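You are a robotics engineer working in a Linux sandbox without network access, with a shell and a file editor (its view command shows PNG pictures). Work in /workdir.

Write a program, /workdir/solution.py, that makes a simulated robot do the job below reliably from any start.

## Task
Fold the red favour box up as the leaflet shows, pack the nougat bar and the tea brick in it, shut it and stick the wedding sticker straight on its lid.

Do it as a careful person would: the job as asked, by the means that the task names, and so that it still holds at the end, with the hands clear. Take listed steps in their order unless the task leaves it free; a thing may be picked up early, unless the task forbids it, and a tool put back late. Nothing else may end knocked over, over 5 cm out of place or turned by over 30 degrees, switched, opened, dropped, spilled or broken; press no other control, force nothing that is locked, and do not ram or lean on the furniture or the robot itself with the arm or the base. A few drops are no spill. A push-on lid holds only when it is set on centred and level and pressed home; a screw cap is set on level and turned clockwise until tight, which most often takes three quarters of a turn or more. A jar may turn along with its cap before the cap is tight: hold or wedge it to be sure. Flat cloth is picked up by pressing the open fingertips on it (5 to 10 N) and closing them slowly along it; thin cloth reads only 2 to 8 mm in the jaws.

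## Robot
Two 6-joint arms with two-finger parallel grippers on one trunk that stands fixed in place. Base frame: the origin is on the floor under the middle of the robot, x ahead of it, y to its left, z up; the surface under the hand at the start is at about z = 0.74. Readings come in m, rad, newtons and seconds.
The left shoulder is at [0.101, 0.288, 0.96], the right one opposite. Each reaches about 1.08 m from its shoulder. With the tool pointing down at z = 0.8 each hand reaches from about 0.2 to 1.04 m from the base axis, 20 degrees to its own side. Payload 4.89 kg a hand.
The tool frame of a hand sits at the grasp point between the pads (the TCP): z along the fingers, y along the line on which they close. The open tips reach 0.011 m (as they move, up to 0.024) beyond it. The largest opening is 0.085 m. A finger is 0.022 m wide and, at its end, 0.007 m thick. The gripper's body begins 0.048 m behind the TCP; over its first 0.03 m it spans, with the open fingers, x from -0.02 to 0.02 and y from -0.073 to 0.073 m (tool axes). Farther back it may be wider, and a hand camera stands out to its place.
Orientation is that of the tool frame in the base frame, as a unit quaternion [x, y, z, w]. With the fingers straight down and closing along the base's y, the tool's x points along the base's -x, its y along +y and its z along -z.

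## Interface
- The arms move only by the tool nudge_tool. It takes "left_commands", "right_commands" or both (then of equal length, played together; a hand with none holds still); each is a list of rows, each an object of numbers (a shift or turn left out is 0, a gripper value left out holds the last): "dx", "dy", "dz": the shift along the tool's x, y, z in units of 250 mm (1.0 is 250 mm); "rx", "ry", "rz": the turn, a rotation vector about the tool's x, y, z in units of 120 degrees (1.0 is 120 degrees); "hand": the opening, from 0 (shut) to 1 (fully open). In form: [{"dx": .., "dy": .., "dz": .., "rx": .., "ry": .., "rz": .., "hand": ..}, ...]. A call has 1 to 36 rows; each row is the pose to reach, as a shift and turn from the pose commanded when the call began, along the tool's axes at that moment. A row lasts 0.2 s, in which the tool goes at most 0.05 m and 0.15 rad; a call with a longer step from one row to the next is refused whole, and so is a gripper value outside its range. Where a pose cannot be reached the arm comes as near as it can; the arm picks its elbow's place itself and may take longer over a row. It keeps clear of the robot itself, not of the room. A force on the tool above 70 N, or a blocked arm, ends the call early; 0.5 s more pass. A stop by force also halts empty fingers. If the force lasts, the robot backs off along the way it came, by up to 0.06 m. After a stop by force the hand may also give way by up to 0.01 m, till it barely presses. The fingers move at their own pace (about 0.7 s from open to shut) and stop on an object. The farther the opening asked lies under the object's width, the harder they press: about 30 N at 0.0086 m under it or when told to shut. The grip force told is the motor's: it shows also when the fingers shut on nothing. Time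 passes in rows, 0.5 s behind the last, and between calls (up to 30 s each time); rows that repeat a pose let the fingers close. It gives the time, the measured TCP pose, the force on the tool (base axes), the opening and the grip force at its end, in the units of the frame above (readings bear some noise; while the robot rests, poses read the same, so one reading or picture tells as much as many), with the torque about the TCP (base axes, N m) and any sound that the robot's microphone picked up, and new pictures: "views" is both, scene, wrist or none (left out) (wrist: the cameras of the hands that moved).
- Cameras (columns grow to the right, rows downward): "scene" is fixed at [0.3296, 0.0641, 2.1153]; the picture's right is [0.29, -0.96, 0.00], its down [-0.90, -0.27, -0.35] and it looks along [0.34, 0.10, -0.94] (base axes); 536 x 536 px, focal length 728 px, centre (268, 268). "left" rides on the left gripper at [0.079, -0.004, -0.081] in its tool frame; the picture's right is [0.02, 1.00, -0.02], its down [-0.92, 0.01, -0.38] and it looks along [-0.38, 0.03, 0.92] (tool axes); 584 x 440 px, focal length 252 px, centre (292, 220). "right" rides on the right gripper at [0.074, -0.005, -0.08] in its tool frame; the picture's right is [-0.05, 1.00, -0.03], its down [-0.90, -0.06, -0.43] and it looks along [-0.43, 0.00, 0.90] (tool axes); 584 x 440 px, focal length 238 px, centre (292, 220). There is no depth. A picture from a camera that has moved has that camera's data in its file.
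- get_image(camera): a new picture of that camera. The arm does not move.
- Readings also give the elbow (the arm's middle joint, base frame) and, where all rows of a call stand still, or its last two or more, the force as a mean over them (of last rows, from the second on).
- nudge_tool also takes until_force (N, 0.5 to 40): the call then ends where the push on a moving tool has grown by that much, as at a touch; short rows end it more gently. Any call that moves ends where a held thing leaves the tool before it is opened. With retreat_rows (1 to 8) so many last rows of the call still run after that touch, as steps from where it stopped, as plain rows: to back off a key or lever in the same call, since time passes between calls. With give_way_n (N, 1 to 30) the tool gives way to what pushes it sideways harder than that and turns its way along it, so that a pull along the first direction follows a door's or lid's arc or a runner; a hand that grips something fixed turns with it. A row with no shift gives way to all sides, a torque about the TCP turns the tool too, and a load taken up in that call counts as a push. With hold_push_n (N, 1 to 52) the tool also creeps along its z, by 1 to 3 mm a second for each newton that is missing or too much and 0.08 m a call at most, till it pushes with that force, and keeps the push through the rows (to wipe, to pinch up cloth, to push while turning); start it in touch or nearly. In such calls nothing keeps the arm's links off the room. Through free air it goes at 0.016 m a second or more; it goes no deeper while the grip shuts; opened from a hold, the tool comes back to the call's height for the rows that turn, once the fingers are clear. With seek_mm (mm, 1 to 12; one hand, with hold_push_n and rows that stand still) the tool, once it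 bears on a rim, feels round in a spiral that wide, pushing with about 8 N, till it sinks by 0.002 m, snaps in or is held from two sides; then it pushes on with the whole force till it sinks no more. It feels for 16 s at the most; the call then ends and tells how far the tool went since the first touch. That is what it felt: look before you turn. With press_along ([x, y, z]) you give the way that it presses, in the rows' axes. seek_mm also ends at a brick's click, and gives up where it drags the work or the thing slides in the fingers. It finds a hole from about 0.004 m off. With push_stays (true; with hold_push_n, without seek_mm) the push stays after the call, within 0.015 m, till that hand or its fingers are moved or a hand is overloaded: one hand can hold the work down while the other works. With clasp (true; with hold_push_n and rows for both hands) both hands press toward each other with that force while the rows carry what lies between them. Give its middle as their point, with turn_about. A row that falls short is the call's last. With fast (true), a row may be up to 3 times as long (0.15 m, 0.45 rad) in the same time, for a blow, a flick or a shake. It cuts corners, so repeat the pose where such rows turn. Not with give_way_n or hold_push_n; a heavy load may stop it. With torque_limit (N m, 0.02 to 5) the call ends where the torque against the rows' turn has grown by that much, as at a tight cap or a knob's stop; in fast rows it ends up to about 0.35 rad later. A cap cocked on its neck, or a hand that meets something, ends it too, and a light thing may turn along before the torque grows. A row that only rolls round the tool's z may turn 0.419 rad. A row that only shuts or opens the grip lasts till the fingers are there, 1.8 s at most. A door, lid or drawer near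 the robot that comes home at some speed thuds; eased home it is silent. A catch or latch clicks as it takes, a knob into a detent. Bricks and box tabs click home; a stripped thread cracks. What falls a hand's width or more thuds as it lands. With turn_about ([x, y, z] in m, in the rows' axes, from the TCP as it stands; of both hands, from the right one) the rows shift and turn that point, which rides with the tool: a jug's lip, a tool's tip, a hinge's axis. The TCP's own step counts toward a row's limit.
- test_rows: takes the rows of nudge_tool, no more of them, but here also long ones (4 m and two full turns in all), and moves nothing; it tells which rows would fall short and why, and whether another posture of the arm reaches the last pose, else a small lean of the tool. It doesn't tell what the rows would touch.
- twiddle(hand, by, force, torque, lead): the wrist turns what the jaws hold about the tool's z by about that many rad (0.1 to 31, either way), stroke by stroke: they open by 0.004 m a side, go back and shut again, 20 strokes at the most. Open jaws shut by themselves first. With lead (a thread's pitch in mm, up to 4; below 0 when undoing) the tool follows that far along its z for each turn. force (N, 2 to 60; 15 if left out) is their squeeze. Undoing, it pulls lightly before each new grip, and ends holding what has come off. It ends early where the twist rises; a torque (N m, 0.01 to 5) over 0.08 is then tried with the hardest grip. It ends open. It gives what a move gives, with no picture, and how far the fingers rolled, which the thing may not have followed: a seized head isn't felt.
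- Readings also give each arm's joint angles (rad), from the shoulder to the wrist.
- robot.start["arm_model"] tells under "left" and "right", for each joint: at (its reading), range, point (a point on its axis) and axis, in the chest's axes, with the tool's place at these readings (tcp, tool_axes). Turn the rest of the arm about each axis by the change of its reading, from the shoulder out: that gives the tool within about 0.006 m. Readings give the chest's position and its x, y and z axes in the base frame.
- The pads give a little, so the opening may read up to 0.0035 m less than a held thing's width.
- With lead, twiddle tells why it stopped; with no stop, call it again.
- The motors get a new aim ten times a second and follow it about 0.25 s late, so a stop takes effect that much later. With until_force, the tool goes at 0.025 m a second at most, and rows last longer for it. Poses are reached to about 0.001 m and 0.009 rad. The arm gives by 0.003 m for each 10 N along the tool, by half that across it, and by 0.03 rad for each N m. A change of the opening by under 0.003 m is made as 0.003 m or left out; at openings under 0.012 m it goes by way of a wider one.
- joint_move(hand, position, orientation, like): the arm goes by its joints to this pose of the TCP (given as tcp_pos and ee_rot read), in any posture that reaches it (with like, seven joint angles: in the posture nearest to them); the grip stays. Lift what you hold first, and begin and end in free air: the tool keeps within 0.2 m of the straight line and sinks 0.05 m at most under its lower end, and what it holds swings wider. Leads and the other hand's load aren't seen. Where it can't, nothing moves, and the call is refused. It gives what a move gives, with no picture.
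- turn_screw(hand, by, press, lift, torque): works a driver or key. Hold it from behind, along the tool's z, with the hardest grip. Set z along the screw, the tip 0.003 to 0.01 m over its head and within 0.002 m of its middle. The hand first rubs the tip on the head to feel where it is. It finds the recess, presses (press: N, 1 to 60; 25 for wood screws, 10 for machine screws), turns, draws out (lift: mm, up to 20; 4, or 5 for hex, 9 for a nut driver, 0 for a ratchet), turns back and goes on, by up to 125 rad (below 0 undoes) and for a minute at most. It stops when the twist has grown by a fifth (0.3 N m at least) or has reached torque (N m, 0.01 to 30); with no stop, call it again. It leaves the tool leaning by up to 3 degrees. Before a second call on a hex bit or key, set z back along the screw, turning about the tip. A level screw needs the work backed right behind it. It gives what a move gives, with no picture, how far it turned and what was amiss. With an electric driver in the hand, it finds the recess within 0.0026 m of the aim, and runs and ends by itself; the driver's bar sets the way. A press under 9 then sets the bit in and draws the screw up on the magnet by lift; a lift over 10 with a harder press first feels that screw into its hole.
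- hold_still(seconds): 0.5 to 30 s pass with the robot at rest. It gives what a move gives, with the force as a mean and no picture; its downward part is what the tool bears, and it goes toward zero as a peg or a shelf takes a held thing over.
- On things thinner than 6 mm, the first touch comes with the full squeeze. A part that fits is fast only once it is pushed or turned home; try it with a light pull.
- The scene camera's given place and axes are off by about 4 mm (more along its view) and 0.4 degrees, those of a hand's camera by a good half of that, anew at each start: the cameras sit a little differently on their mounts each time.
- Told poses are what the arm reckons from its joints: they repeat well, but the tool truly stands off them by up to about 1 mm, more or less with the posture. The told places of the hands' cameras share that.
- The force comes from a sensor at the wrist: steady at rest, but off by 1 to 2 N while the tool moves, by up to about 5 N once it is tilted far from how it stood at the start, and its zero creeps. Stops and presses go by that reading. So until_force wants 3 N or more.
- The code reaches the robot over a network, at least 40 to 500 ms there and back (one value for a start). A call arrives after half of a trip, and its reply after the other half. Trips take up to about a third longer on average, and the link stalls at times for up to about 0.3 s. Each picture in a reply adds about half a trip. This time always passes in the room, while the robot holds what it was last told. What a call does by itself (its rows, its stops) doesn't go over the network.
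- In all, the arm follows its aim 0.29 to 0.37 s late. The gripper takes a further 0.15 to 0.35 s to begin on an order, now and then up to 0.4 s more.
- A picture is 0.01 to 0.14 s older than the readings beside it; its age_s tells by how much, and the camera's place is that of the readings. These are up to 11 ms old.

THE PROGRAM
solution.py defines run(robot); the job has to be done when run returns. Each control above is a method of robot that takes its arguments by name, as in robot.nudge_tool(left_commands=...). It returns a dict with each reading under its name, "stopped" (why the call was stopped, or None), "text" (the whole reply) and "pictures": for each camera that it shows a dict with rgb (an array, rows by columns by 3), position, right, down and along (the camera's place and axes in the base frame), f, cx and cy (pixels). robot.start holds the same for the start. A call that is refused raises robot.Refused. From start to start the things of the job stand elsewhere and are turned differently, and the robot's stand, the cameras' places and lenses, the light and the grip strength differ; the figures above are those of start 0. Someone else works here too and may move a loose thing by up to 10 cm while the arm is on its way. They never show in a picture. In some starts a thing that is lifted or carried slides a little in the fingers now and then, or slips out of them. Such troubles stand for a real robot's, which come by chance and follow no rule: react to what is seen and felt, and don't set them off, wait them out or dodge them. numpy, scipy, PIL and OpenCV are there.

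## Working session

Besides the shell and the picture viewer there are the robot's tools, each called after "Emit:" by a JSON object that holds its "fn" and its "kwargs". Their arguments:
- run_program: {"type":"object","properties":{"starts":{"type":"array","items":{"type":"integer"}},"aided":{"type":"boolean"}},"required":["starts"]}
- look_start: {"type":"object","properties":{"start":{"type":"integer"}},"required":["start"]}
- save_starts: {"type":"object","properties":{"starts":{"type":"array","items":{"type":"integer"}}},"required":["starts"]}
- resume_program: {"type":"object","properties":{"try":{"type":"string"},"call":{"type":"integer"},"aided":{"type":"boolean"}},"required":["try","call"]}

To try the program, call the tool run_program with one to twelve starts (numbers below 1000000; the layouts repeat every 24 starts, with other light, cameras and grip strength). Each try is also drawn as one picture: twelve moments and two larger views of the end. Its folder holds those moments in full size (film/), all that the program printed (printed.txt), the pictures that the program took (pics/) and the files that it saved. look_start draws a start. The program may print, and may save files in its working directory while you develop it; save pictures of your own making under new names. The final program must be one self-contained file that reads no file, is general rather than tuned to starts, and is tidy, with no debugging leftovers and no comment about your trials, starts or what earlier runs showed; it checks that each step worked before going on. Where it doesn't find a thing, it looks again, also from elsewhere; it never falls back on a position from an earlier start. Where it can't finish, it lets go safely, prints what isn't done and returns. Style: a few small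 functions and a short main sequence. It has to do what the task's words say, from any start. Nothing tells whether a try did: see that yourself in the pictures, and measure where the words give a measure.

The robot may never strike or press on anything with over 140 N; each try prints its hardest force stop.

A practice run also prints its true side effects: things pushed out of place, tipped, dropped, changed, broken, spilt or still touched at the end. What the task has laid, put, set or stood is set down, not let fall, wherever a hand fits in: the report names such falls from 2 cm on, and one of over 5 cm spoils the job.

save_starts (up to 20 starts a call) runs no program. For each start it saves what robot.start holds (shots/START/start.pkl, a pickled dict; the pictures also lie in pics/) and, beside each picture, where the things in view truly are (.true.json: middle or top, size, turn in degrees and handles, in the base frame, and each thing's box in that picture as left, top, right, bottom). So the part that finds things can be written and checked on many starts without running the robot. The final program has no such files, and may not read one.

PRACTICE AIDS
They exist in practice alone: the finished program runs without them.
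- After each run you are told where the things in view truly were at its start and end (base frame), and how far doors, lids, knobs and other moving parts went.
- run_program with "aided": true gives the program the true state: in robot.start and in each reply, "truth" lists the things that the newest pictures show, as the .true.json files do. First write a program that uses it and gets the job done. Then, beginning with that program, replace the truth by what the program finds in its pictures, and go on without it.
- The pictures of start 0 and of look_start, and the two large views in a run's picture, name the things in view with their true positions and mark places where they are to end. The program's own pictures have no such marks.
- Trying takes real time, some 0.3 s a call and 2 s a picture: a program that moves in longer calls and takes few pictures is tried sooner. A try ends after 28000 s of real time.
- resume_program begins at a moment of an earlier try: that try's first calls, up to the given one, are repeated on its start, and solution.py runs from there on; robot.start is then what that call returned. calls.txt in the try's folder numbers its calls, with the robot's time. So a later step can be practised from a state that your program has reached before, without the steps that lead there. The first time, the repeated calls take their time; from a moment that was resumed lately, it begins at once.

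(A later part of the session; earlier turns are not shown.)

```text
truly, parts that move: red favour box right front ear turns from 90 (shut) to 0 (open) degrees: -0 at the start, -24 to 139.8 on the way, 89.5 at the end; red favour box right inner wall turns from 90 (shut) to 0 (open) degrees: 0 at the start, 0 to 109.7 on the way, 87.4 at the end; red favour box right wall top turns from 90 (shut) to 0 (open) degrees: 0 at the start, -2.9 to 94.3 on the way, 91.8 at the end; red favour box right outer wall turns from 90 (shut) to 0 (open) degrees: -0 at the start, -1.5 to 90.4 on the way, 89.5 at the end; red favour box left front ear turns from 90 (shut) to 0 (open) degrees: -0 at the start, -24 to 137.2 on the way, 89.5 at the end; red favour box front wall turns from 90 (shut) to 0 (open) degrees: 0 at the start, -19 to 146.8 on the way, 89.4 at the end; red favour box left inner wall turns from 90 (shut) to 0 (open) degrees: 0 at the start, 0 to 110.6 on the way, 88.5 at the end; red favour box left wall top turns from 90 (shut) to 0 (open) degrees: 0 at the start, -3.1 to 93.3 on the way, 90.8 at the end
The box is folded, packed and shut, and the sticker is on its lid.

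start 137: the program ran to its end; ended at 1079 s after 493 calls; force stops 0; side effects: none; picture: runs/084_start137/film.png
truly, at the start (base frame, m): red favour box middle [0.728, -0.194, 0.739], turned -129.0 degrees; nougat bar middle [0.772, 0.152, 0.747], turned 23.0 degrees; red favour box inside top [0.732, -0.197, 0.74], turned -129.0 degrees; tea brick middle [0.963, 0.083, 0.747], turned -24.0 degrees; wedding sticker middle [0.859, -0.497, 0.812], turned -101.0 degrees; red favour box right inner wall middle [0.597, -0.358, 0.739], turned to 0.0 degrees (shut 90.0, open 0.0); red favour box right wall top middle [0.62, -0.328, 0.739], turned to 0.0 degrees (shut 90.0, open 0.0); red favour box right outer wall middle [0.644, -0.299, 0.739], turned to -0.0 degrees (shut 90.0, open 0.0); red favour box right back ear middle [0.724, -0.346, 0.739], turned to 0.0 degrees (shut 90.0, open 0.0); red favour box right front ear middle [0.58, -0.232, 0.739], turned to -0.0 degrees (shut 90.0, open 0.0); red favour box right lid wing middle [0.802, -0.399, 0.739], turned to 0.0 degrees (shut 90.0, open 0.0); red favour box left front ear middle [0.732, -0.041, 0.739], turned to -0.0 degrees (shut 90.0, open 0.0); red favour box back wall middle [0.801, -0.252, 0.739], turned to -0.0 degrees (shut 90.0, open 0.0); red favour box front wall middle [0.655, -0.136, 0.739], turned to 0.0 degrees (shut 90.0, open 0.0); label feeder middle [0.903, -0.506, 0.775], turned -101.0 degrees; red favour box lid middle [0.873, -0.309, 0.739], turned to -0.0 degrees (shut 90.0, open 0.0)
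truly, at the end (base frame, m): wedding sticker middle [0.687, -0.195, 0.808], turned -99.0 degrees; red favour box right wall top middle [0.675, -0.269, 0.809], turned to 87.6 degrees (shut 90.0, open 0.0); red favour box right outer wall middle [0.674, -0.272, 0.774], turned to 89.6 degrees (shut 90.0, open 0.0); red favour box right lid wing middle [0.677, -0.261, 0.78], turned to 89.2 degrees (shut 90.0, open 0.0); red favour box right inner wall middle [0.675, -0.265, 0.774], turned to 91.8 degrees (shut 90.0, open 0.0); red favour box front wall middle [0.631, -0.165, 0.773], turned to 89.4 degrees (shut 90.0, open 0.0); red favour box tuck flap middle [0.634, -0.165, 0.772], turned to 88.1 degrees (shut 90.0, open 0.0); red favour box lid middle [0.689, -0.174, 0.806], turned to 91.5 degrees (shut 90.0, open 0.0)
truly, parts that move: red favour box right inner wall turns from 90 (shut) to 0 (open) degrees: 0 at the start, 0 to 110.8 on the way, 91.8 at the end; red favour box right wall top turns from 90 (shut) to 0 (open) degrees: 0 at the start, -3.2 to 90.2 on the way, 87.6 at the end; red favour box right outer wall turns from 90 (shut) to 0 (open) degrees: -0 at the start, -0 to 92.2 on the way, 89.6 at the end; red favour box right back ear turns from 90 (shut) to 0 (open) degrees: 0 at the start, -30 to 163.8 on the way, 89.5 at the end; red favour box right front ear turns from 90 (shut) to 0 (open) degrees: -0 at the start, -27.8 to 140.2 on the way, 89.5 at the end; red favour box right lid wing turns from 90 (shut) to 0 (open) degrees: 0 at the start, 0 to 153.8 on the way, 89.2 at the end; red favour box left front ear turns from 90 (shut) to 0 (open) degrees: -0 at the start, -27.8 to 138.2 on the way, 89.5 at the end; red favour box back wall turns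 from 90 (shut) to 0 (open) degrees: -0 at the start, -0 to 148.8 on the way, 90.8 at the end
The box is folded, packed and shut, and the sticker is on its lid.

start 138: the program ran to its end; ended at 1016 s after 487 calls; force stops 0; side effects: none; picture: runs/084_start138/film.png
truly, at the start (base frame, m): red favour box middle [0.739, 0.118, 0.742], turned -98.0 degrees; nougat bar middle [0.9, 0.279, 0.75], turned -34.0 degrees; red favour box inside top [0.744, 0.118, 0.743], turned -98.0 degrees; tea brick middle [1.047, 0.232, 0.75], turned 124.0 degrees; wedding sticker middle [0.794, -0.247, 0.815], turned -132.0 degrees; red favour box right inner wall middle [0.715, -0.065, 0.742], turned to 0.0 degrees (shut 90.0, open 0.0); red favour box left front ear middle [0.67, 0.243, 0.742], turned to -0.0 degrees (shut 90.0, open 0.0); label feeder middle [0.827, -0.278, 0.778], turned -132.0 degrees; red favour box left inner wall middle [0.763, 0.302, 0.742], turned to 0.0 degrees (shut 90.0, open 0.0); red favour box right wall top middle [0.719, -0.034, 0.742], turned to 0.0 degrees (shut 90.0, open 0.0); red favour box left wall top middle [0.759, 0.27, 0.742], turned to 0.0 degrees (shut 90.0, open 0.0); red favour box right front ear middle [0.64, 0.016, 0.742], turned to -0.0 degrees (shut 90.0, open 0.0); red favour box left outer wall middle [0.755, 0.239, 0.742], turned to -0.0 degrees (shut 90.0, open 0.0); red favour box right outer wall middle [0.723, -0.002, 0.742], turned to -0.0 degrees (shut 90.0, open 0.0); red favour box front wall middle [0.654, 0.129, 0.742], turned to -0.0 degrees (shut 90.0, open 0.0); red favour box right back ear middle [0.808, -0.006, 0.742], turned to 0.0 degrees (shut 90.0, open 0.0)
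truly, at the end (base frame, m): wedding sticker middle [0.736, 0.087, 0.799], turned -97.0 degrees; red favour box left wall top middle [0.747, 0.196, 0.799], turned to 91.2 degrees (shut 90.0, open 0.0); red favour box front wall middle [0.68, 0.113, 0.77], turned to 89.4 degrees (shut 90.0, open 0.0)
truly, parts that move: red favour box right inner wall turns from 90 (shut) to 0 (open) degrees: 0 at the start, 0 to 110 on the way, 88 at the end; red favour box left front ear turns from 90 (shut) to 0 (open) degrees: -0 at the start, -25.1 to 139 on the way, 89.5 at the end; red favour box left inner wall turns from 90 (shut) to 0 (open) degrees: 0 at the start, 0 to 110.8 on the way, 88.1 at the end; red favour box right wall top turns from 90 (shut) to 0 (open) degrees: 0 at the start, -3 to 94.1 on the way, 91.2 at the end; red favour box left wall top turns from 90 (shut) to 0 (open) degrees: 0 at the start, -3 to 94 on the way, 91.2 at the end; red favour box right front ear turns from 90 (shut) to 0 (open) degrees: -0 at the start, -25.1 to 140.2 on the way, 89.5 at the end; red favour box left outer wall turns from 90 (shut) to 0 (open) degrees: -0 at the start, -0.7 to 92 on the way, 89.5 at the end; red favour box right outer wall turns from 90 (shut) to 0 (open) degrees: -0 at the start, -0.9 to 90.5 on the way, 89.5 at the end
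The box is folded, packed and shut, and the sticker is on its lid.

start 139: the program ran to its end; ended at 1018 s after 477 calls; force stops 0; side effects: none; picture: runs/084_start139/film.png
truly, at the start (base frame, m): red favour box middle [0.718, 0.087, 0.746], turned -74.0 degrees; nougat bar middle [0.732, 0.422, 0.755], turned 15.0 degrees; red favour box inside top [0.722, 0.088, 0.748], turned -74.0 degrees; tea brick middle [0.908, 0.407, 0.755], turned -100.0 degrees; wedding sticker middle [0.952, -0.075, 0.819], turned -76.0 degrees; red favour box right front ear middle [0.671, -0.053, 0.746], turned to -0.0 degrees (shut 90.0, open 0.0); red favour box front wall middle [0.637, 0.065, 0.746], turned to -0.0 degrees (shut 90.0, open 0.0); red favour box left inner wall middle [0.664, 0.276, 0.746], turned to 0.0 degrees (shut 90.0, open 0.0); red favour box right wall top middle [0.762, -0.07, 0.746], turned to 0.0 degrees (shut 90.0, open 0.0); red favour box right outer wall middle [0.753, -0.039, 0.746], turned to -0.0 degrees (shut 90.0, open 0.0); red favour box right inner wall middle [0.771, -0.101, 0.746], turned to 0.0 degrees (shut 90.0, open 0.0); red favour box left wall top middle [0.673, 0.245, 0.746], turned to 0.0 degrees (shut 90.0, open 0.0); red favour box left front ear middle [0.604, 0.183, 0.746], turned to -0.0 degrees (shut 90.0, open 0.0); red favour box left outer wall middle [0.682, 0.214, 0.746], turned to -0.0 degrees (shut 90.0, open 0.0); red favour box right back ear middle [0.831, -0.008, 0.746], turned to 0.0 degrees (shut 90.0, open 0.0); red favour box left back ear middle [0.764, 0.228, 0.746], turned to 0.0 degrees (shut 90.0, open 0.0)
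truly, at the end (base frame, m): wedding sticker middle [0.706, 0.099, 0.804], turned -88.0 degrees; red favour box left wall top middle [0.704, 0.217, 0.805], turned to 91.1 degrees (shut 90.0, open 0.0); red favour box left inner wall middle [0.704, 0.213, 0.776], turned to 88.2 degrees (shut 90.0, open 0.0); red favour box front wall middle [0.652, 0.116, 0.775], turned to 89.4 degrees (shut 90.0, open 0.0); red favour box tuck flap middle [0.655, 0.116, 0.774], turned to 88.1 degrees (shut 90.0, open 0.0); red favour box lid middle [0.708, 0.118, 0.802], turned to 91.5 degrees (shut 90.0, open 0.0)
truly, parts that move: red favour box right front ear turns from 90 (shut) to 0 (open) degrees: -0 at the start, -25.9 to 140 on the way, 89.5 at the end; red favour box front wall turns from 90 (shut) to 0 (open) degrees: -0 at the start, -19.4 to 147.3 on the way, 89.4 at the end; red favour box left inner wall turns from 90 (shut) to 0 (open) degrees: 0 at the start, 0 to 110.3 on the way, 88.2 at the end; red favour box right wall top turns from 90 (shut) to 0 (open) degrees: 0 at the start, -2.8 to 94.3 on the way, 91.6 at the end; red favour box right outer wall turns from 90 (shut) to 0 (open) degrees: -0 at the start, -0.8 to 90.5 on the way, 89.5 at the end; red favour box right inner wall turns from 90 (shut) to 0 (open) degrees: 0 at the start, 0 to 110 on the way, 87.7 at the end; red favour box left wall top turns from 90 (shut) to 0 (open) degrees: 0 at the start, -2.7 to 92.9 on the way, 91.1 at the end; red favour box left front ear turns from 90 (shut) to 0 (open) degrees: -0 at the start, -25.9 to 137.2 on the way, 89.5 at the end
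The box is folded, packed and shut, and the sticker is on its lid.

start 140: the program ran to its end; ended at 1225 s after 497 calls; force stops 0; side effects: none; picture: runs/084_start140/film.png
truly, at the start (base frame, m): red favour box middle [0.735, 0.1, 0.743], turned -102.0 degrees; nougat bar middle [0.812, 0.403, 0.752], turned -177.0 degrees; red favour box inside top [0.739, 0.099, 0.745], turned -102.0 degrees; tea brick middle [0.976, 0.354, 0.752], turned -82.0 degrees; wedding sticker middle [0.904, -0.286, 0.816], turned -91.0 degrees; red favour box right inner wall middle [0.693, -0.094, 0.743], turned to 0.0 degrees (shut 90.0, open 0.0); red favour box right wall top middle [0.7, -0.061, 0.743], turned to 0.0 degrees (shut 90.0, open 0.0); red favour box right outer wall middle [0.707, -0.029, 0.743], turned to -0.0 degrees (shut 90.0, open 0.0); red favour box right front ear middle [0.624, -0.002, 0.743], turned to -0.0 degrees (shut 90.0, open 0.0); red favour box right back ear middle [0.793, -0.039, 0.743], turned to 0.0 degrees (shut 90.0, open 0.0); red favour box left front ear middle [0.677, 0.239, 0.743], turned to -0.0 degrees (shut 90.0, open 0.0); red favour box left inner wall middle [0.777, 0.294, 0.743], turned to 0.0 degrees (shut 90.0, open 0.0); red favour box right lid wing middle [0.881, -0.047, 0.743], turned to 0.0 degrees (shut 90.0, open 0.0); red favour box left wall top middle [0.77, 0.262, 0.743], turned to 0.0 degrees (shut 90.0, open 0.0); red favour box front wall middle [0.649, 0.119, 0.743], turned to 0.0 degrees (shut 90.0, open 0.0); label feeder middle [0.949, -0.287, 0.779], turned -91.0 degrees
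truly, at the end (base frame, m): wedding sticker middle [0.699, 0.08, 0.803], turned -90.0 degrees; red favour box left wall top middle [0.696, 0.198, 0.804], turned to 90.2 degrees (shut 90.0, open 0.0); red favour box left outer wall middle [0.696, 0.202, 0.774], turned to 89.5 degrees (shut 90.0, open 0.0); red favour box left inner wall middle [0.696, 0.194, 0.774], turned to 89.1 degrees (shut 90.0, open 0.0); red favour box front wall middle [0.64, 0.099, 0.773], turned to 89.4 degrees (shut 90.0, open 0.0); red favour box tuck flap middle [0.643, 0.099, 0.772], turned to 88.1 degrees (shut 90.0, open 0.0)
truly, parts that move: red favour box right inner wall turns from 90 (shut) to 0 (open) degrees: 0 at the start, 0 to 109.7 on the way, 87.7 at the end; red favour box right wall top turns from 90 (shut) to 0 (open) degrees: 0 at the start, -3 to 94.3 on the way, 91.6 at the end; red favour box right outer wall turns from 90 (shut) to 0 (open) degrees: -0 at the start, -2.9 to 90.4 on the way, 89.5 at the end; red favour box right front ear turns from 90 (shut) to 0 (open) degrees: -0 at the start, -23.7 to 139.5 on the way, 89.5 at the end; red favour box right back ear turns from 90 (shut) to 0 (open) degrees: 0 at the start, -27.1 to 153.1 on the way, 89.5 at the end; red favour box left front ear turns from 90 (shut) to 0 (open) degrees: -0 at the start, -23.7 to 136.7 on the way, 89.5 at the end; red favour box left inner wall turns from 90 (shut) to 0 (open) degrees: 0 at the start, 0 to 113.9 on the way, 89.1 at the end; red favour box right lid wing turns from 90 (shut) to 0 (open) degrees: 0 at the start, 0 to 154.7 on the way, 90.2 at the end
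The box is folded, packed and shut, and the sticker is on its lid.

start 141: the program ran to its end; ended at 1178 s after 508 calls; force stops 0; side effects: none; picture: runs/084_start141/film.png
truly, at the start (base frame, m): red favour box middle [0.763, -0.001, 0.738], turned -121.0 degrees; nougat bar middle [1.057, 0.206, 0.746], turned 94.0 degrees; red favour box inside top [0.766, -0.003, 0.739], turned -121.0 degrees; tea brick middle [0.823, 0.322, 0.746], turned 50.0 degrees; wedding sticker middle [0.866, -0.284, 0.81], turned -128.0 degrees; red favour box right inner wall middle [0.664, -0.167, 0.738], turned to 0.0 degrees (shut 90.0, open 0.0); red favour box right wall top middle [0.681, -0.138, 0.738], turned to 0.0 degrees (shut 90.0, open 0.0); red favour box right front ear middle [0.633, -0.056, 0.738], turned to -0.0 degrees (shut 90.0, open 0.0); red favour box right outer wall middle [0.699, -0.108, 0.738], turned to -0.0 degrees (shut 90.0, open 0.0); red favour box right back ear middle [0.777, -0.141, 0.738], turned to 0.0 degrees (shut 90.0, open 0.0); red favour box front wall middle [0.69, 0.042, 0.738], turned to 0.0 degrees (shut 90.0, open 0.0); red favour box right lid wing middle [0.855, -0.178, 0.738], turned to 0.0 degrees (shut 90.0, open 0.0); red favour box back wall middle [0.836, -0.045, 0.738], turned to -0.0 degrees (shut 90.0, open 0.0); red favour box left front ear middle [0.749, 0.139, 0.738], turned to -0.0 degrees (shut 90.0, open 0.0); label feeder middle [0.901, -0.312, 0.774], turned -128.0 degrees; red favour box lid middle [0.908, -0.088, 0.738], turned to -0.0 degrees (shut 90.0, open 0.0)
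truly, at the end (base frame, m): red favour box middle [0.693, 0.017, 0.738], turned -105.0 degrees; wedding sticker middle [0.692, -0.002, 0.8], turned -105.0 degrees
truly, parts that move: red favour box right inner wall turns from 90 (shut) to 0 (open) degrees: 0 at the start, 0 to 110 on the way, 87.8 at the end; red favour box right wall top turns from 90 (shut) to 0 (open) degrees: 0 at the start, -2.9 to 94.3 on the way, 91.6 at the end; red favour box right front ear turns from 90 (shut) to 0 (open) degrees: -0 at the start, -27.8 to 140.1 on the way, 89.5 at the end; red favour box right outer wall turns from 90 (shut) to 0 (open) degrees: -0 at the start, -0.8 to 90.4 on the way, 89.6 at the end; red favour box right back ear turns from 90 (shut) to 0 (open) degrees: 0 at the start, -27.8 to 151.5 on the way, 89.5 at the end; red favour box front wall turns from 90 (shut) to 0 (open) degrees: 0 at the start, -19.2 to 148.5 on the way, 89.4 at the end; red favour box right lid wing turns from 90 (shut) to 0 (open) degrees: 0 at the start, 0 to 154.7 on the way, 90 at the end; red favour box back wall turns from 90 (shut) to 0 (open) degrees: -0 at the start, -0 to 147.8 on the way, 91 at the end
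The box is folded, packed and shut, and the sticker is on its lid.
```

```bash
cd /workdir && python3 ends.py 084 && cat ends.py && ls runs/084_start132/film
```

```text
import sys,glob,os,re
from PIL import Image, ImageDraw
run=sys.argv[1]
ds=sorted(glob.glob(f'runs/{run}_start*'),key=lambda d:int(d.split('start')[1]))
def pics(d): return sorted(((int(os.path.basename(f).split('_')[0]),f) for f in glob.glob(d+'/pics/*.png')))
A,B=[],[]
for d in ds:
    p=pics(d); ids={n for n,_ in p}
    solo=[f for n,f in p if f.endswith('left.png') and n-1 not in ids and n+1 not in ids]
    A.append((d,solo[-1])); B.append((d,p[-1][1]))
for name,L in (('packed',A),('stuck',B)):
    sc=.68; w,h=int(584*sc),int(440*sc)
    W=Image.new('RGB',(4*w,((len(L)+3)//4)*h))
    for k,(d,f) in enumerate(L):
        im=Image.open(f).convert('RGB').point(lambda v:255*(v/255)**.65).resize((w,h),Image.BICUBIC)
        ImageDraw.Draw(im).text((3,3),d.split('_')[1]+' '+os.path.basename(f),fill=(255,255,0))
        W.paste(im,((k%4)*w,(k//4)*h))
    W.save(f'v/{name}_{run}.png')
00_0s.png
01_67s.png
02_179s.png
03_281s.png
04_444s.png
05_553s.png
06_742s.png
07_855s.png
08_944s.png
09_1031s.png
10_1067s.png
11_1145s.png
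```

View /workdir/v/packed_084.png

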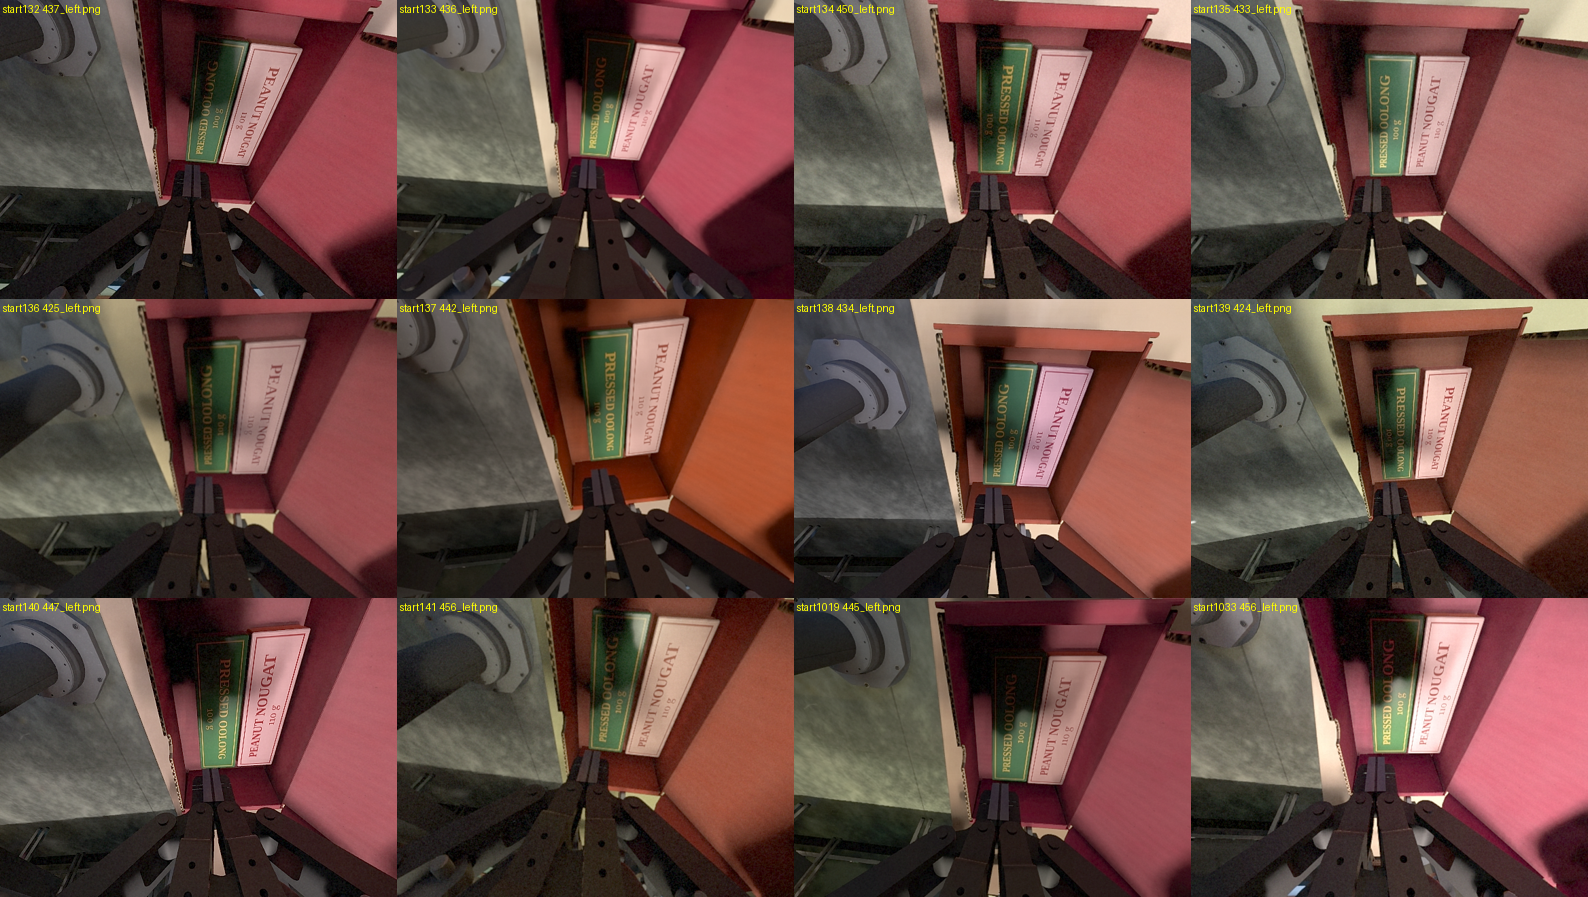

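View /workdir/v/stuck_084.png

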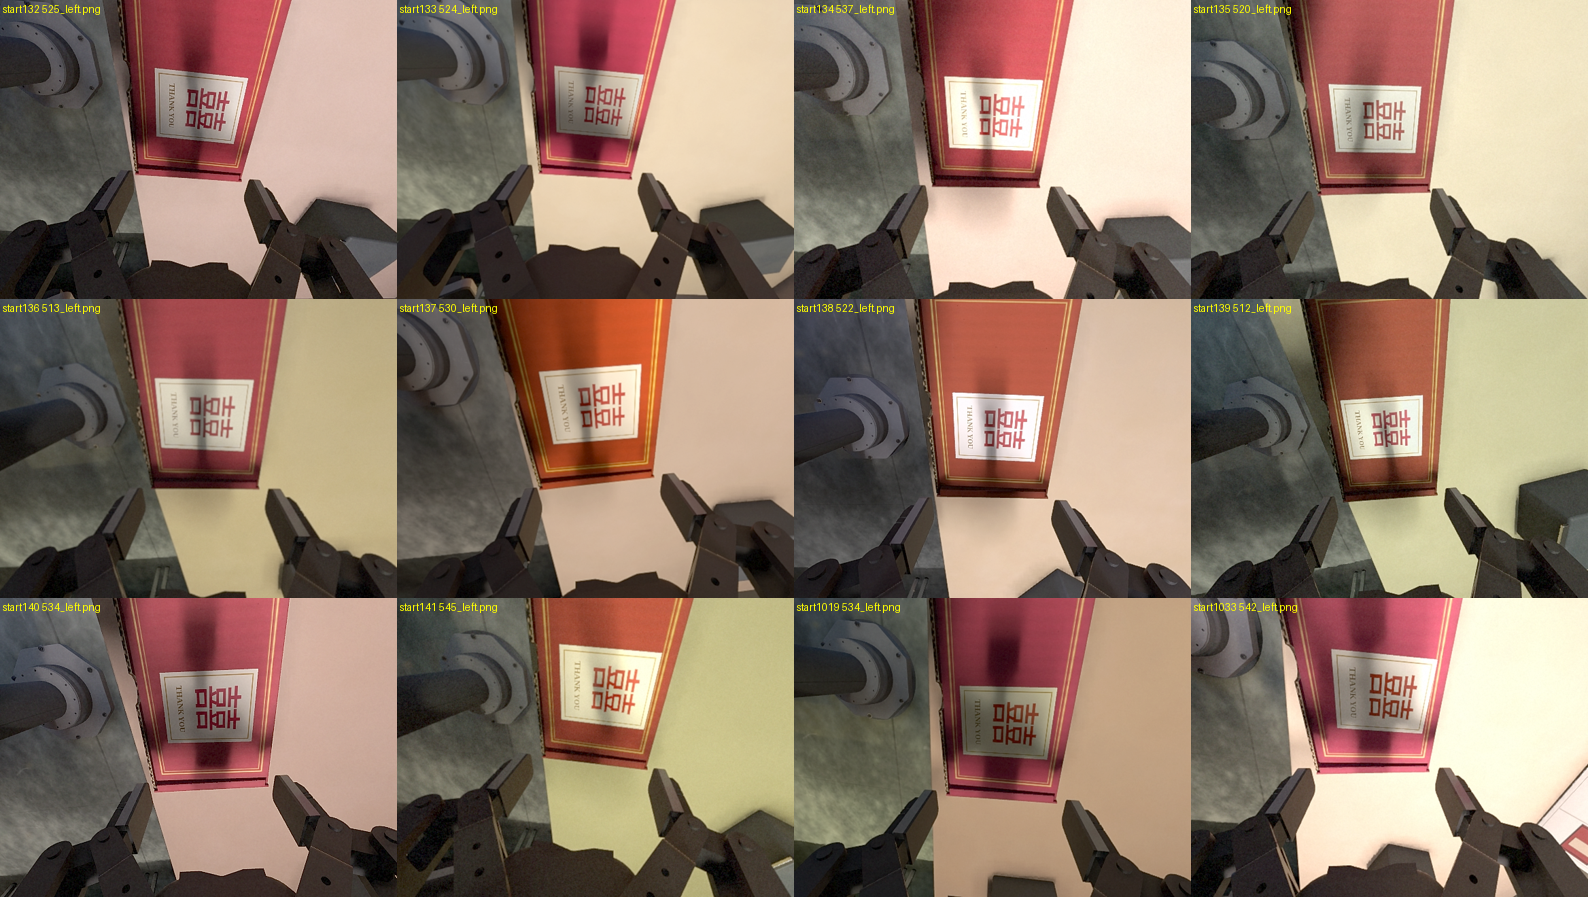

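Emit:
{"fn": "run_program", "kwargs": {"starts": [142,143,168,170,171,172,173,174,175,176,177,178]}}

```text
start 142: the program ran to its end; ended at 1263 s after 506 calls; force stops 0; side effects: none; picture: runs/085_start142/film.png
truly, at the start (base frame, m): red favour box middle [0.73, -0.022, 0.748], turned -101.0 degrees; nougat bar middle [0.962, 0.176, 0.756], turned -95.0 degrees; red favour box inside top [0.734, -0.023, 0.749], turned -101.0 degrees; tea brick middle [1.04, 0.282, 0.756], turned 95.0 degrees; wedding sticker middle [0.884, -0.391, 0.821], turned -129.0 degrees; red favour box left front ear middle [0.667, 0.107, 0.748], turned to -0.0 degrees (shut 90.0, open 0.0); red favour box right front ear middle [0.621, -0.117, 0.748], turned to -0.0 degrees (shut 90.0, open 0.0); red favour box left inner wall middle [0.769, 0.169, 0.748], turned to 0.0 degrees (shut 90.0, open 0.0); red favour box left wall top middle [0.762, 0.135, 0.748], turned to 0.0 degrees (shut 90.0, open 0.0); red favour box right inner wall middle [0.691, -0.213, 0.748], turned to 0.0 degrees (shut 90.0, open 0.0); red favour box left outer wall middle [0.755, 0.1, 0.748], turned to -0.0 degrees (shut 90.0, open 0.0); red favour box right wall top middle [0.698, -0.179, 0.748], turned to 0.0 degrees (shut 90.0, open 0.0); red favour box right outer wall middle [0.705, -0.144, 0.748], turned to -0.0 degrees (shut 90.0, open 0.0); red favour box front wall middle [0.643, -0.004, 0.748], turned to -0.0 degrees (shut 90.0, open 0.0); red favour box left back ear middle [0.839, 0.072, 0.748], turned to 0.0 degrees (shut 90.0, open 0.0); red favour box right back ear middle [0.793, -0.152, 0.748], turned to 0.0 degrees (shut 90.0, open 0.0)
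truly, at the end (base frame, m): wedding sticker middle [0.725, -0.034, 0.811], turned -100.0 degrees
truly, parts that move: red favour box left front ear turns from 90 (shut) to 0 (open) degrees: -0 at the start, -27.8 to 139.7 on the way, 89.5 at the end; red favour box right front ear turns from 90 (shut) to 0 (open) degrees: -0 at the start, -27.8 to 139.9 on the way, 89.5 at the end; red favour box left inner wall turns from 90 (shut) to 0 (open) degrees: 0 at the start, 0 to 109.5 on the way, 87.4 at the end; red favour box left wall top turns from 90 (shut) to 0 (open) degrees: 0 at the start, -3.2 to 98.3 on the way, 91.9 at the end; red favour box right inner wall turns from 90 (shut) to 0 (open) degrees: 0 at the start, 0 to 110.8 on the way, 93.5 at the end; red favour box left outer wall turns from 90 (shut) to 0 (open) degrees: -0 at the start, -2.7 to 90.3 on the way, 89.6 at the end; red favour box right wall top turns from 90 (shut) to 0 (open) degrees: 0 at the start, -3.1 to 89.7 on the way, 85.8 at the end; red favour box right outer wall turns from 90 (shut) to 0 (open) degrees: -0 at the start, -0 to 92.2 on the way, 89.6 at the end
The box is folded, packed and shut, and the sticker is on its lid.

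start 143: the program ran to its end; ended at 1105 s after 480 calls; force stops 0; side effects: none; picture: runs/085_start143/film.png
truly, at the start (base frame, m): red favour box middle [0.755, -0.002, 0.75], turned -110.0 degrees; nougat bar middle [1.031, 0.159, 0.758], turned 15.0 degrees; red favour box inside top [0.759, -0.004, 0.751], turned -110.0 degrees; tea brick middle [0.883, 0.317, 0.758], turned -93.0 degrees; wedding sticker middle [0.785, -0.311, 0.822], turned -96.0 degrees; label feeder middle [0.83, -0.315, 0.786], turned -96.0 degrees; red favour box right inner wall middle [0.69, -0.184, 0.75], turned to 0.0 degrees (shut 90.0, open 0.0); red favour box right wall top middle [0.702, -0.152, 0.75], turned to 0.0 degrees (shut 90.0, open 0.0); red favour box right outer wall middle [0.714, -0.118, 0.75], turned to -0.0 degrees (shut 90.0, open 0.0); red favour box right back ear middle [0.798, -0.136, 0.75], turned to 0.0 degrees (shut 90.0, open 0.0); red favour box right front ear middle [0.637, -0.079, 0.75], turned to -0.0 degrees (shut 90.0, open 0.0); red favour box left front ear middle [0.713, 0.132, 0.75], turned to -0.0 degrees (shut 90.0, open 0.0); red favour box right lid wing middle [0.883, -0.158, 0.75], turned to 0.0 degrees (shut 90.0, open 0.0); red favour box front wall middle [0.674, 0.027, 0.75], turned to 0.0 degrees (shut 90.0, open 0.0); red favour box left inner wall middle [0.82, 0.18, 0.75], turned to 0.0 degrees (shut 90.0, open 0.0); red favour box left wall top middle [0.809, 0.147, 0.75], turned to 0.0 degrees (shut 90.0, open 0.0)
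truly, at the end (base frame, m): red favour box middle [0.75, 0.062, 0.75], turned -97.0 degrees; wedding sticker middle [0.749, 0.041, 0.813], turned -97.0 degrees
truly, parts that move: red favour box right inner wall turns from 90 (shut) to 0 (open) degrees: 0 at the start, 0 to 109.5 on the way, 87.7 at the end; red favour box right wall top turns from 90 (shut) to 0 (open) degrees: 0 at the start, -3.4 to 98.9 on the way, 91.6 at the end; red favour box right outer wall turns from 90 (shut) to 0 (open) degrees: -0 at the start, -1.4 to 90.4 on the way, 89.6 at the end; red favour box right back ear turns from 90 (shut) to 0 (open) degrees: 0 at the start, -27.8 to 151.7 on the way, 89.5 at the end; red favour box right front ear turns from 90 (shut) to 0 (open) degrees: -0 at the start, -27 to 140.2 on the way, 89.5 at the end; red favour box left front ear turns from 90 (shut) to 0 (open) degrees: -0 at the start, -27 to 140 on the way, 89.5 at the end; red favour box right lid wing turns from 90 (shut) to 0 (open) degrees: 0 at the start, 0 to 157.1 on the way, 91.2 at the end; red favour box front wall turns from 90 (shut) to 0 (open) degrees: 0 at the start, -18.4 to 147.8 on the way, 89.4 at the end
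The box is folded, packed and shut, and the sticker is on its lid.

start 168: the program ran to its end; ended at 998 s after 477 calls; force stops 0; side effects: none; picture: runs/085_start168/film.png
truly, at the start (base frame, m): red favour box middle [0.713, 0.193, 0.742], turned -91.0 degrees; nougat bar middle [0.851, 0.54, 0.75], turned -97.0 degrees; red favour box inside top [0.717, 0.192, 0.743], turned -91.0 degrees; tea brick middle [0.608, 0.49, 0.75], turned 173.0 degrees; wedding sticker middle [0.866, -0.118, 0.815], turned -109.0 degrees; red favour box right inner wall middle [0.709, -0.006, 0.742], turned to 0.0 degrees (shut 90.0, open 0.0); red favour box right front ear middle [0.625, 0.075, 0.742], turned to -0.0 degrees (shut 90.0, open 0.0); red favour box right wall top middle [0.71, 0.029, 0.742], turned to 0.0 degrees (shut 90.0, open 0.0); red favour box right outer wall middle [0.711, 0.063, 0.742], turned to -0.0 degrees (shut 90.0, open 0.0); red favour box left front ear middle [0.629, 0.313, 0.742], turned to -0.0 degrees (shut 90.0, open 0.0); red favour box left inner wall middle [0.716, 0.391, 0.742], turned to 0.0 degrees (shut 90.0, open 0.0); red favour box left wall top middle [0.716, 0.356, 0.742], turned to 0.0 degrees (shut 90.0, open 0.0); red favour box left outer wall middle [0.715, 0.322, 0.742], turned to -0.0 degrees (shut 90.0, open 0.0); red favour box right back ear middle [0.797, 0.072, 0.742], turned to 0.0 degrees (shut 90.0, open 0.0); red favour box front wall middle [0.626, 0.194, 0.742], turned to 0.0 degrees (shut 90.0, open 0.0); label feeder middle [0.909, -0.133, 0.778], turned -109.0 degrees
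truly, at the end (base frame, m): wedding sticker middle [0.655, 0.16, 0.804], turned -86.0 degrees; red favour box left wall top middle [0.643, 0.275, 0.805], turned to 87.9 degrees (shut 90.0, open 0.0); red favour box left inner wall middle [0.643, 0.271, 0.774], turned to 91.4 degrees (shut 90.0, open 0.0); red favour box front wall middle [0.594, 0.176, 0.773], turned to 89.4 degrees (shut 90.0, open 0.0); red favour box tuck flap middle [0.597, 0.176, 0.772], turned to 88.1 degrees (shut 90.0, open 0.0); red favour box lid middle [0.651, 0.181, 0.802], turned to 91.5 degrees (shut 90.0, open 0.0); red favour box back wall middle [0.706, 0.185, 0.773], turned to 90.9 degrees (shut 90.0, open 0.0); red favour box right wall top middle [0.658, 0.087, 0.805], turned to 91.9 degrees (shut 90.0, open 0.0); red favour box right lid wing middle [0.659, 0.095, 0.779], turned to 91.0 degrees (shut 90.0, open 0.0); red favour box right inner wall middle [0.658, 0.09, 0.774], turned to 87.4 degrees (shut 90.0, open 0.0)
truly, parts that move: red favour box right inner wall turns from 90 (shut) to 0 (open) degrees: 0 at the start, 0 to 106.5 on the way, 87.4 at the end; red favour box right front ear turns from 90 (shut) to 0 (open) degrees: -0 at the start, -27.3 to 139.7 on the way, 89.5 at the end; red favour box right wall top turns from 90 (shut) to 0 (open) degrees: 0 at the start, -3 to 98.7 on the way, 91.9 at the end; red favour box right outer wall turns from 90 (shut) to 0 (open) degrees: -0 at the start, -0.9 to 90.4 on the way, 89.6 at the end; red favour box left front ear turns from 90 (shut) to 0 (open) degrees: -0 at the start, -27.3 to 138 on the way, 89.5 at the end; red favour box left inner wall turns from 90 (shut) to 0 (open) degrees: 0 at the start, 0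 to 111.5 on the way, 91.4 at the end; red favour box left wall top turns from 90 (shut) to 0 (open) degrees: 0 at the start, -3 to 90.4 on the way, 87.9 at the end; red favour box left outer wall turns from 90 (shut) to 0 (open) degrees: -0 at the start, -0 to 92.2 on the way, 89.6 at the end
The box is folded, packed and shut, and the sticker is on its lid.

start 170: the program ran to its end; ended at 1032 s after 492 calls; force stops 0; side effects: none; picture: runs/085_start170/film.png
truly, at the start (base frame, m): red favour box middle [0.723, -0.143, 0.732], turned -99.0 degrees; nougat bar middle [0.924, 0.124, 0.74], turned -104.0 degrees; red favour box inside top [0.727, -0.144, 0.733], turned -99.0 degrees; tea brick middle [1.065, 0.115, 0.74], turned -87.0 degrees; wedding sticker middle [0.832, -0.452, 0.805], turned -100.0 degrees; red favour box right inner wall middle [0.692, -0.344, 0.732], turned to 0.0 degrees (shut 90.0, open 0.0); red favour box right wall top middle [0.697, -0.309, 0.732], turned to 0.0 degrees (shut 90.0, open 0.0); red favour box right front ear middle [0.618, -0.248, 0.732], turned to -0.0 degrees (shut 90.0, open 0.0); red favour box right outer wall middle [0.703, -0.273, 0.732], turned to -0.0 degrees (shut 90.0, open 0.0); red favour box left inner wall middle [0.754, 0.057, 0.732], turned to 0.0 degrees (shut 90.0, open 0.0); red favour box left front ear middle [0.656, -0.012, 0.732], turned to -0.0 degrees (shut 90.0, open 0.0); red favour box left wall top middle [0.749, 0.022, 0.732], turned to 0.0 degrees (shut 90.0, open 0.0); red favour box right back ear middle [0.79, -0.275, 0.732], turned to 0.0 degrees (shut 90.0, open 0.0); red favour box left outer wall middle [0.743, -0.014, 0.732], turned to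 -0.0 degrees (shut 90.0, open 0.0); red favour box front wall middle [0.636, -0.13, 0.732], turned to -0.0 degrees (shut 90.0, open 0.0); label feeder middle [0.876, -0.46, 0.768], turned -100.0 degrees
truly, at the end (base frame, m): wedding sticker middle [0.739, -0.108, 0.797], turned -96.0 degrees; red favour box right wall top middle [0.732, -0.185, 0.797], turned to 92.2 degrees (shut 90.0, open 0.0); red favour box right outer wall middle [0.732, -0.188, 0.765], turned to 89.6 degrees (shut 90.0, open 0.0); red favour box right inner wall middle [0.732, -0.181, 0.765], turned to 87.1 degrees (shut 90.0, open 0.0); red favour box right lid wing middle [0.734, -0.177, 0.771], turned to 89.9 degrees (shut 90.0, open 0.0)
truly, parts that move: red favour box right inner wall turns from 90 (shut) to 0 (open) degrees: 0 at the start, 0 to 107.6 on the way, 87.1 at the end; red favour box right wall top turns from 90 (shut) to 0 (open) degrees: 0 at the start, -3.1 to 94.4 on the way, 92.2 at the end; red favour box right front ear turns from 90 (shut) to 0 (open) degrees: -0 at the start, -27 to 140.3 on the way, 89.5 at the end; red favour box right outer wall turns from 90 (shut) to 0 (open) degrees: -0 at the start, -1.4 to 90.4 on the way, 89.6 at the end; red favour box left inner wall turns from 90 (shut) to 0 (open) degrees: 0 at the start, 0 to 115.6 on the way, 94.7 at the end; red favour box left front ear turns from 90 (shut) to 0 (open) degrees: -0 at the start, -27 to 137.5 on the way, 89.5 at the end; red favour box left wall top turns from 90 (shut) to 0 (open) degrees: 0 at the start, -2.9 to 88.6 on the way, 84.7 at the end; red favour box right back ear turns from 90 (shut) to 0 (open) degrees: 0 at the start, -27.7 to 152.3 on the way, 89.5 at the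 end
The box is folded, packed and shut, and the sticker is on its lid.

start 171: the program ran to its end; ended at 1126 s after 491 calls; force stops 0; side effects: none; picture: runs/085_start171/film.png
truly, at the start (base frame, m): red favour box middle [0.701, 0.155, 0.746], turned -92.0 degrees; nougat bar middle [0.678, 0.488, 0.754], turned 11.0 degrees; red favour box inside top [0.705, 0.154, 0.747], turned -92.0 degrees; tea brick middle [0.832, 0.472, 0.754], turned 110.0 degrees; wedding sticker middle [0.881, -0.061, 0.819], turned -77.0 degrees; red favour box right front ear middle [0.612, 0.041, 0.746], turned to -0.0 degrees (shut 90.0, open 0.0); red favour box right wall top middle [0.694, -0.009, 0.746], turned to 0.0 degrees (shut 90.0, open 0.0); red favour box right inner wall middle [0.693, -0.044, 0.746], turned to 0.0 degrees (shut 90.0, open 0.0); red favour box right outer wall middle [0.696, 0.026, 0.746], turned to -0.0 degrees (shut 90.0, open 0.0); red favour box front wall middle [0.616, 0.158, 0.746], turned to 0.0 degrees (shut 90.0, open 0.0); red favour box left front ear middle [0.622, 0.275, 0.746], turned to -0.0 degrees (shut 90.0, open 0.0); red favour box left inner wall middle [0.71, 0.353, 0.746], turned to 0.0 degrees (shut 90.0, open 0.0); red favour box left wall top middle [0.708, 0.318, 0.746], turned to 0.0 degrees (shut 90.0, open 0.0); red favour box left outer wall middle [0.707, 0.283, 0.746], turned to -0.0 degrees (shut 90.0, open 0.0); red favour box right back ear middle [0.781, 0.034, 0.746], turned to 0.0 degrees (shut 90.0, open 0.0); red favour box back wall middle [0.787, 0.151, 0.746], turned to -0.0 degrees (shut 90.0, open 0.0)
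truly, at the end (base frame, m): wedding sticker middle [0.673, 0.175, 0.809], turned -89.0 degrees; red favour box left wall top middle [0.667, 0.289, 0.81], turned to 86.7 degrees (shut 90.0, open 0.0); red favour box left outer wall middle [0.667, 0.292, 0.778], turned to 89.6 degrees (shut 90.0, open 0.0); red favour box left lid wing middle [0.669, 0.281, 0.784], turned to 89.8 degrees (shut 90.0, open 0.0); red favour box left inner wall middle [0.667, 0.285, 0.778], turned to 92.6 degrees (shut 90.0, open 0.0); red favour box front wall middle [0.616, 0.193, 0.777], turned to 89.4 degrees (shut 90.0, open 0.0); red favour box tuck flap middle [0.619, 0.193, 0.776], turned to 88.1 degrees (shut 90.0, open 0.0); red favour box lid middle [0.671, 0.195, 0.807], turned to 91.5 degrees (shut 90.0, open 0.0); red favour box back wall middle [0.724, 0.197, 0.778], turned to 91.0 degrees (shut 90.0, open 0.0); red favour box right wall top middle [0.674, 0.101, 0.809], turned to 91.8 degrees (shut 90.0, open 0.0); red favour box right lid wing middle [0.675, 0.11, 0.784], turned to 91.7 degrees (shut 90.0, open 0.0); red favour box right inner wall middle [0.674, 0.105, 0.778], turned to 87.6 degrees (shut 90.0, open 0.0)
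truly, parts that move: red favour box right front ear turns from 90 (shut) to 0 (open) degrees: -0 at the start, -26.3 to 139.9 on the way, 89.5 at the end; red favour box right wall top turns from 90 (shut) to 0 (open) degrees: 0 at the start, -3.2 to 94.8 on the way, 91.8 at the end; red favour box right inner wall turns from 90 (shut) to 0 (open) degrees: 0 at the start, 0 to 109.7 on the way, 87.6 at the end; red favour box right outer wall turns from 90 (shut) to 0 (open) degrees: -0 at the start, -0.4 to 90.5 on the way, 89.6 at the end; red favour box front wall turns from 90 (shut) to 0 (open) degrees: 0 at the start, -18.7 to 147.6 on the way, 89.4 at the end; red favour box left front ear turns from 90 (shut) to 0 (open) degrees: -0 at the start, -26.3 to 138.7 on the way, 89.5 at the end; red favour box left inner wall turns from 90 (shut) to 0 (open) degrees: 0 at the start, 0 to 113 on the way, 92.6 at the end; red favour box left wall top turns from 90 (shut) to 0 (open) degrees: 0 at the start, -3.1 to 89.5 on the way, 86.7 at the end
The box is folded, packed and shut, and the sticker is on its lid.

start 172: the program ran to its end; ended at 1131 s after 474 calls; force stops 0; side effects: none; picture: runs/085_start172/film.png
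truly, at the start (base frame, m): red favour box middle [0.708, -0.11, 0.735], turned -98.0 degrees; nougat bar middle [0.883, 0.161, 0.744], turned -127.0 degrees; red favour box inside top [0.712, -0.111, 0.737], turned -98.0 degrees; tea brick middle [0.821, 0.261, 0.744], turned 17.0 degrees; wedding sticker middle [0.964, -0.321, 0.808], turned -86.0 degrees; red favour box right inner wall middle [0.679, -0.309, 0.735], turned to 0.0 degrees (shut 90.0, open 0.0); red favour box right wall top middle [0.684, -0.273, 0.735], turned to 0.0 degrees (shut 90.0, open 0.0); red favour box left inner wall middle [0.737, 0.088, 0.735], turned to 0.0 degrees (shut 90.0, open 0.0); red favour box left front ear middle [0.64, 0.016, 0.735], turned to -0.0 degrees (shut 90.0, open 0.0); red favour box right outer wall middle [0.69, -0.237, 0.735], turned to -0.0 degrees (shut 90.0, open 0.0); red favour box right front ear middle [0.607, -0.211, 0.735], turned to -0.0 degrees (shut 90.0, open 0.0); red favour box left wall top middle [0.732, 0.052, 0.735], turned to 0.0 degrees (shut 90.0, open 0.0); red favour box left outer wall middle [0.727, 0.016, 0.735], turned to -0.0 degrees (shut 90.0, open 0.0); red favour box right back ear middle [0.776, -0.236, 0.735], turned to 0.0 degrees (shut 90.0, open 0.0); red favour box front wall middle [0.623, -0.098, 0.735], turned to -0.0 degrees (shut 90.0, open 0.0); red favour box right lid wing middle [0.863, -0.242, 0.735], turned to 0.0 degrees (shut 90.0, open 0.0)
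truly, at the end (base frame, m): wedding sticker middle [0.702, -0.132, 0.801], turned -92.0 degrees; red favour box right wall top middle [0.701, -0.202, 0.802], turned to 92.3 degrees (shut 90.0, open 0.0); red favour box right outer wall middle [0.701, -0.206, 0.769], turned to 89.6 degrees (shut 90.0, open 0.0); red favour box right inner wall middle [0.701, -0.199, 0.769], turned to 87.1 degrees (shut 90.0, open 0.0); red favour box right lid wing middle [0.703, -0.194, 0.775], turned to 90.4 degrees (shut 90.0, open 0.0); red favour box front wall middle [0.651, -0.109, 0.768], turned to 89.3 degrees (shut 90.0, open 0.0); red favour box tuck flap middle [0.654, -0.109, 0.767], turned to 88.1 degrees (shut 90.0, open 0.0)
truly, parts that move: red favour box right inner wall turns from 90 (shut) to 0 (open) degrees: 0 at the start, 0 to 110.1 on the way, 87.1 at the end; red favour box right wall top turns from 90 (shut) to 0 (open) degrees: 0 at the start, -3.2 to 98.1 on the way, 92.3 at the end; red favour box left inner wall turns from 90 (shut) to 0 (open) degrees: 0 at the start, 0 to 110.7 on the way, 93.9 at the end; red favour box left front ear turns from 90 (shut) to 0 (open) degrees: -0 at the start, -27 to 138.6 on the way, 89.5 at the end; red favour box right outer wall turns from 90 (shut) to 0 (open) degrees: -0 at the start, -0.9 to 90.4 on the way, 89.6 at the end; red favour box right front ear turns from 90 (shut) to 0 (open) degrees: -0 at the start, -27 to 139.8 on the way, 89.5 at the end; red favour box left wall top turns from 90 (shut) to 0 (open) degrees: 0 at the start, -3.3 to 89.4 on the way, 85.5 at the end; red favour box left outer wall turns from 90 (shut) to 0 (open) degrees: -0 at the start, -0.2 to 91.4 on the way, 89.6 at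 the end
The box is folded, packed and shut, and the sticker is on its lid.

start 173: the program ran to its end; ended at 1045 s after 488 calls; force stops 0; side effects: none; picture: runs/085_start173/film.png
truly, at the start (base frame, m): red favour box middle [0.77, 0.246, 0.75], turned -72.0 degrees; nougat bar middle [0.792, 0.589, 0.759], turned 21.0 degrees; red favour box inside top [0.774, 0.247, 0.752], turned -72.0 degrees; tea brick middle [0.565, 0.597, 0.759], turned 66.0 degrees; wedding sticker middle [0.913, -0.065, 0.823], turned -89.0 degrees; red favour box right front ear middle [0.723, 0.107, 0.75], turned to -0.0 degrees (shut 90.0, open 0.0); red favour box front wall middle [0.686, 0.219, 0.75], turned to 0.0 degrees (shut 90.0, open 0.0); red favour box right inner wall middle [0.828, 0.063, 0.75], turned to 0.0 degrees (shut 90.0, open 0.0); red favour box right wall top middle [0.818, 0.094, 0.75], turned to 0.0 degrees (shut 90.0, open 0.0); red favour box right outer wall middle [0.808, 0.126, 0.75], turned to -0.0 degrees (shut 90.0, open 0.0); red favour box left front ear middle [0.651, 0.332, 0.75], turned to -0.0 degrees (shut 90.0, open 0.0); red favour box left inner wall middle [0.712, 0.429, 0.75], turned to 0.0 degrees (shut 90.0, open 0.0)
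truly, at the end (base frame, m): wedding sticker middle [0.68, 0.206, 0.809], turned -87.0 degrees; red favour box left wall top middle [0.671, 0.321, 0.81], turned to 90.9 degrees (shut 90.0, open 0.0); red favour box front wall middle [0.618, 0.225, 0.78], turned to 89.4 degrees (shut 90.0, open 0.0); red favour box left outer wall middle [0.671, 0.324, 0.78], turned to 89.5 degrees (shut 90.0, open 0.0); red favour box tuck flap middle [0.621, 0.225, 0.779], turned to 88.0 degrees (shut 90.0, open 0.0); red favour box left inner wall middle [0.672, 0.317, 0.781], turned to 88.4 degrees (shut 90.0, open 0.0); red favour box lid middle [0.677, 0.228, 0.808], turned to 91.5 degrees (shut 90.0, open 0.0); red favour box right wall top middle [0.682, 0.135, 0.81], turned to 91.5 degrees (shut 90.0, open 0.0); red favour box back wall middle [0.735, 0.231, 0.78], turned to 90.8 degrees (shut 90.0, open 0.0); red favour box right lid wing middle [0.683, 0.143, 0.786], turned to 89.2 degrees (shut 90.0, open 0.0); red favour box right inner wall middle [0.682, 0.139, 0.781], turned to 87.9 degrees (shut 90.0, open 0.0); red favour box right outer wall middle [0.682, 0.132, 0.78], turned to 89.5 degrees (shut 90.0, open 0.0)
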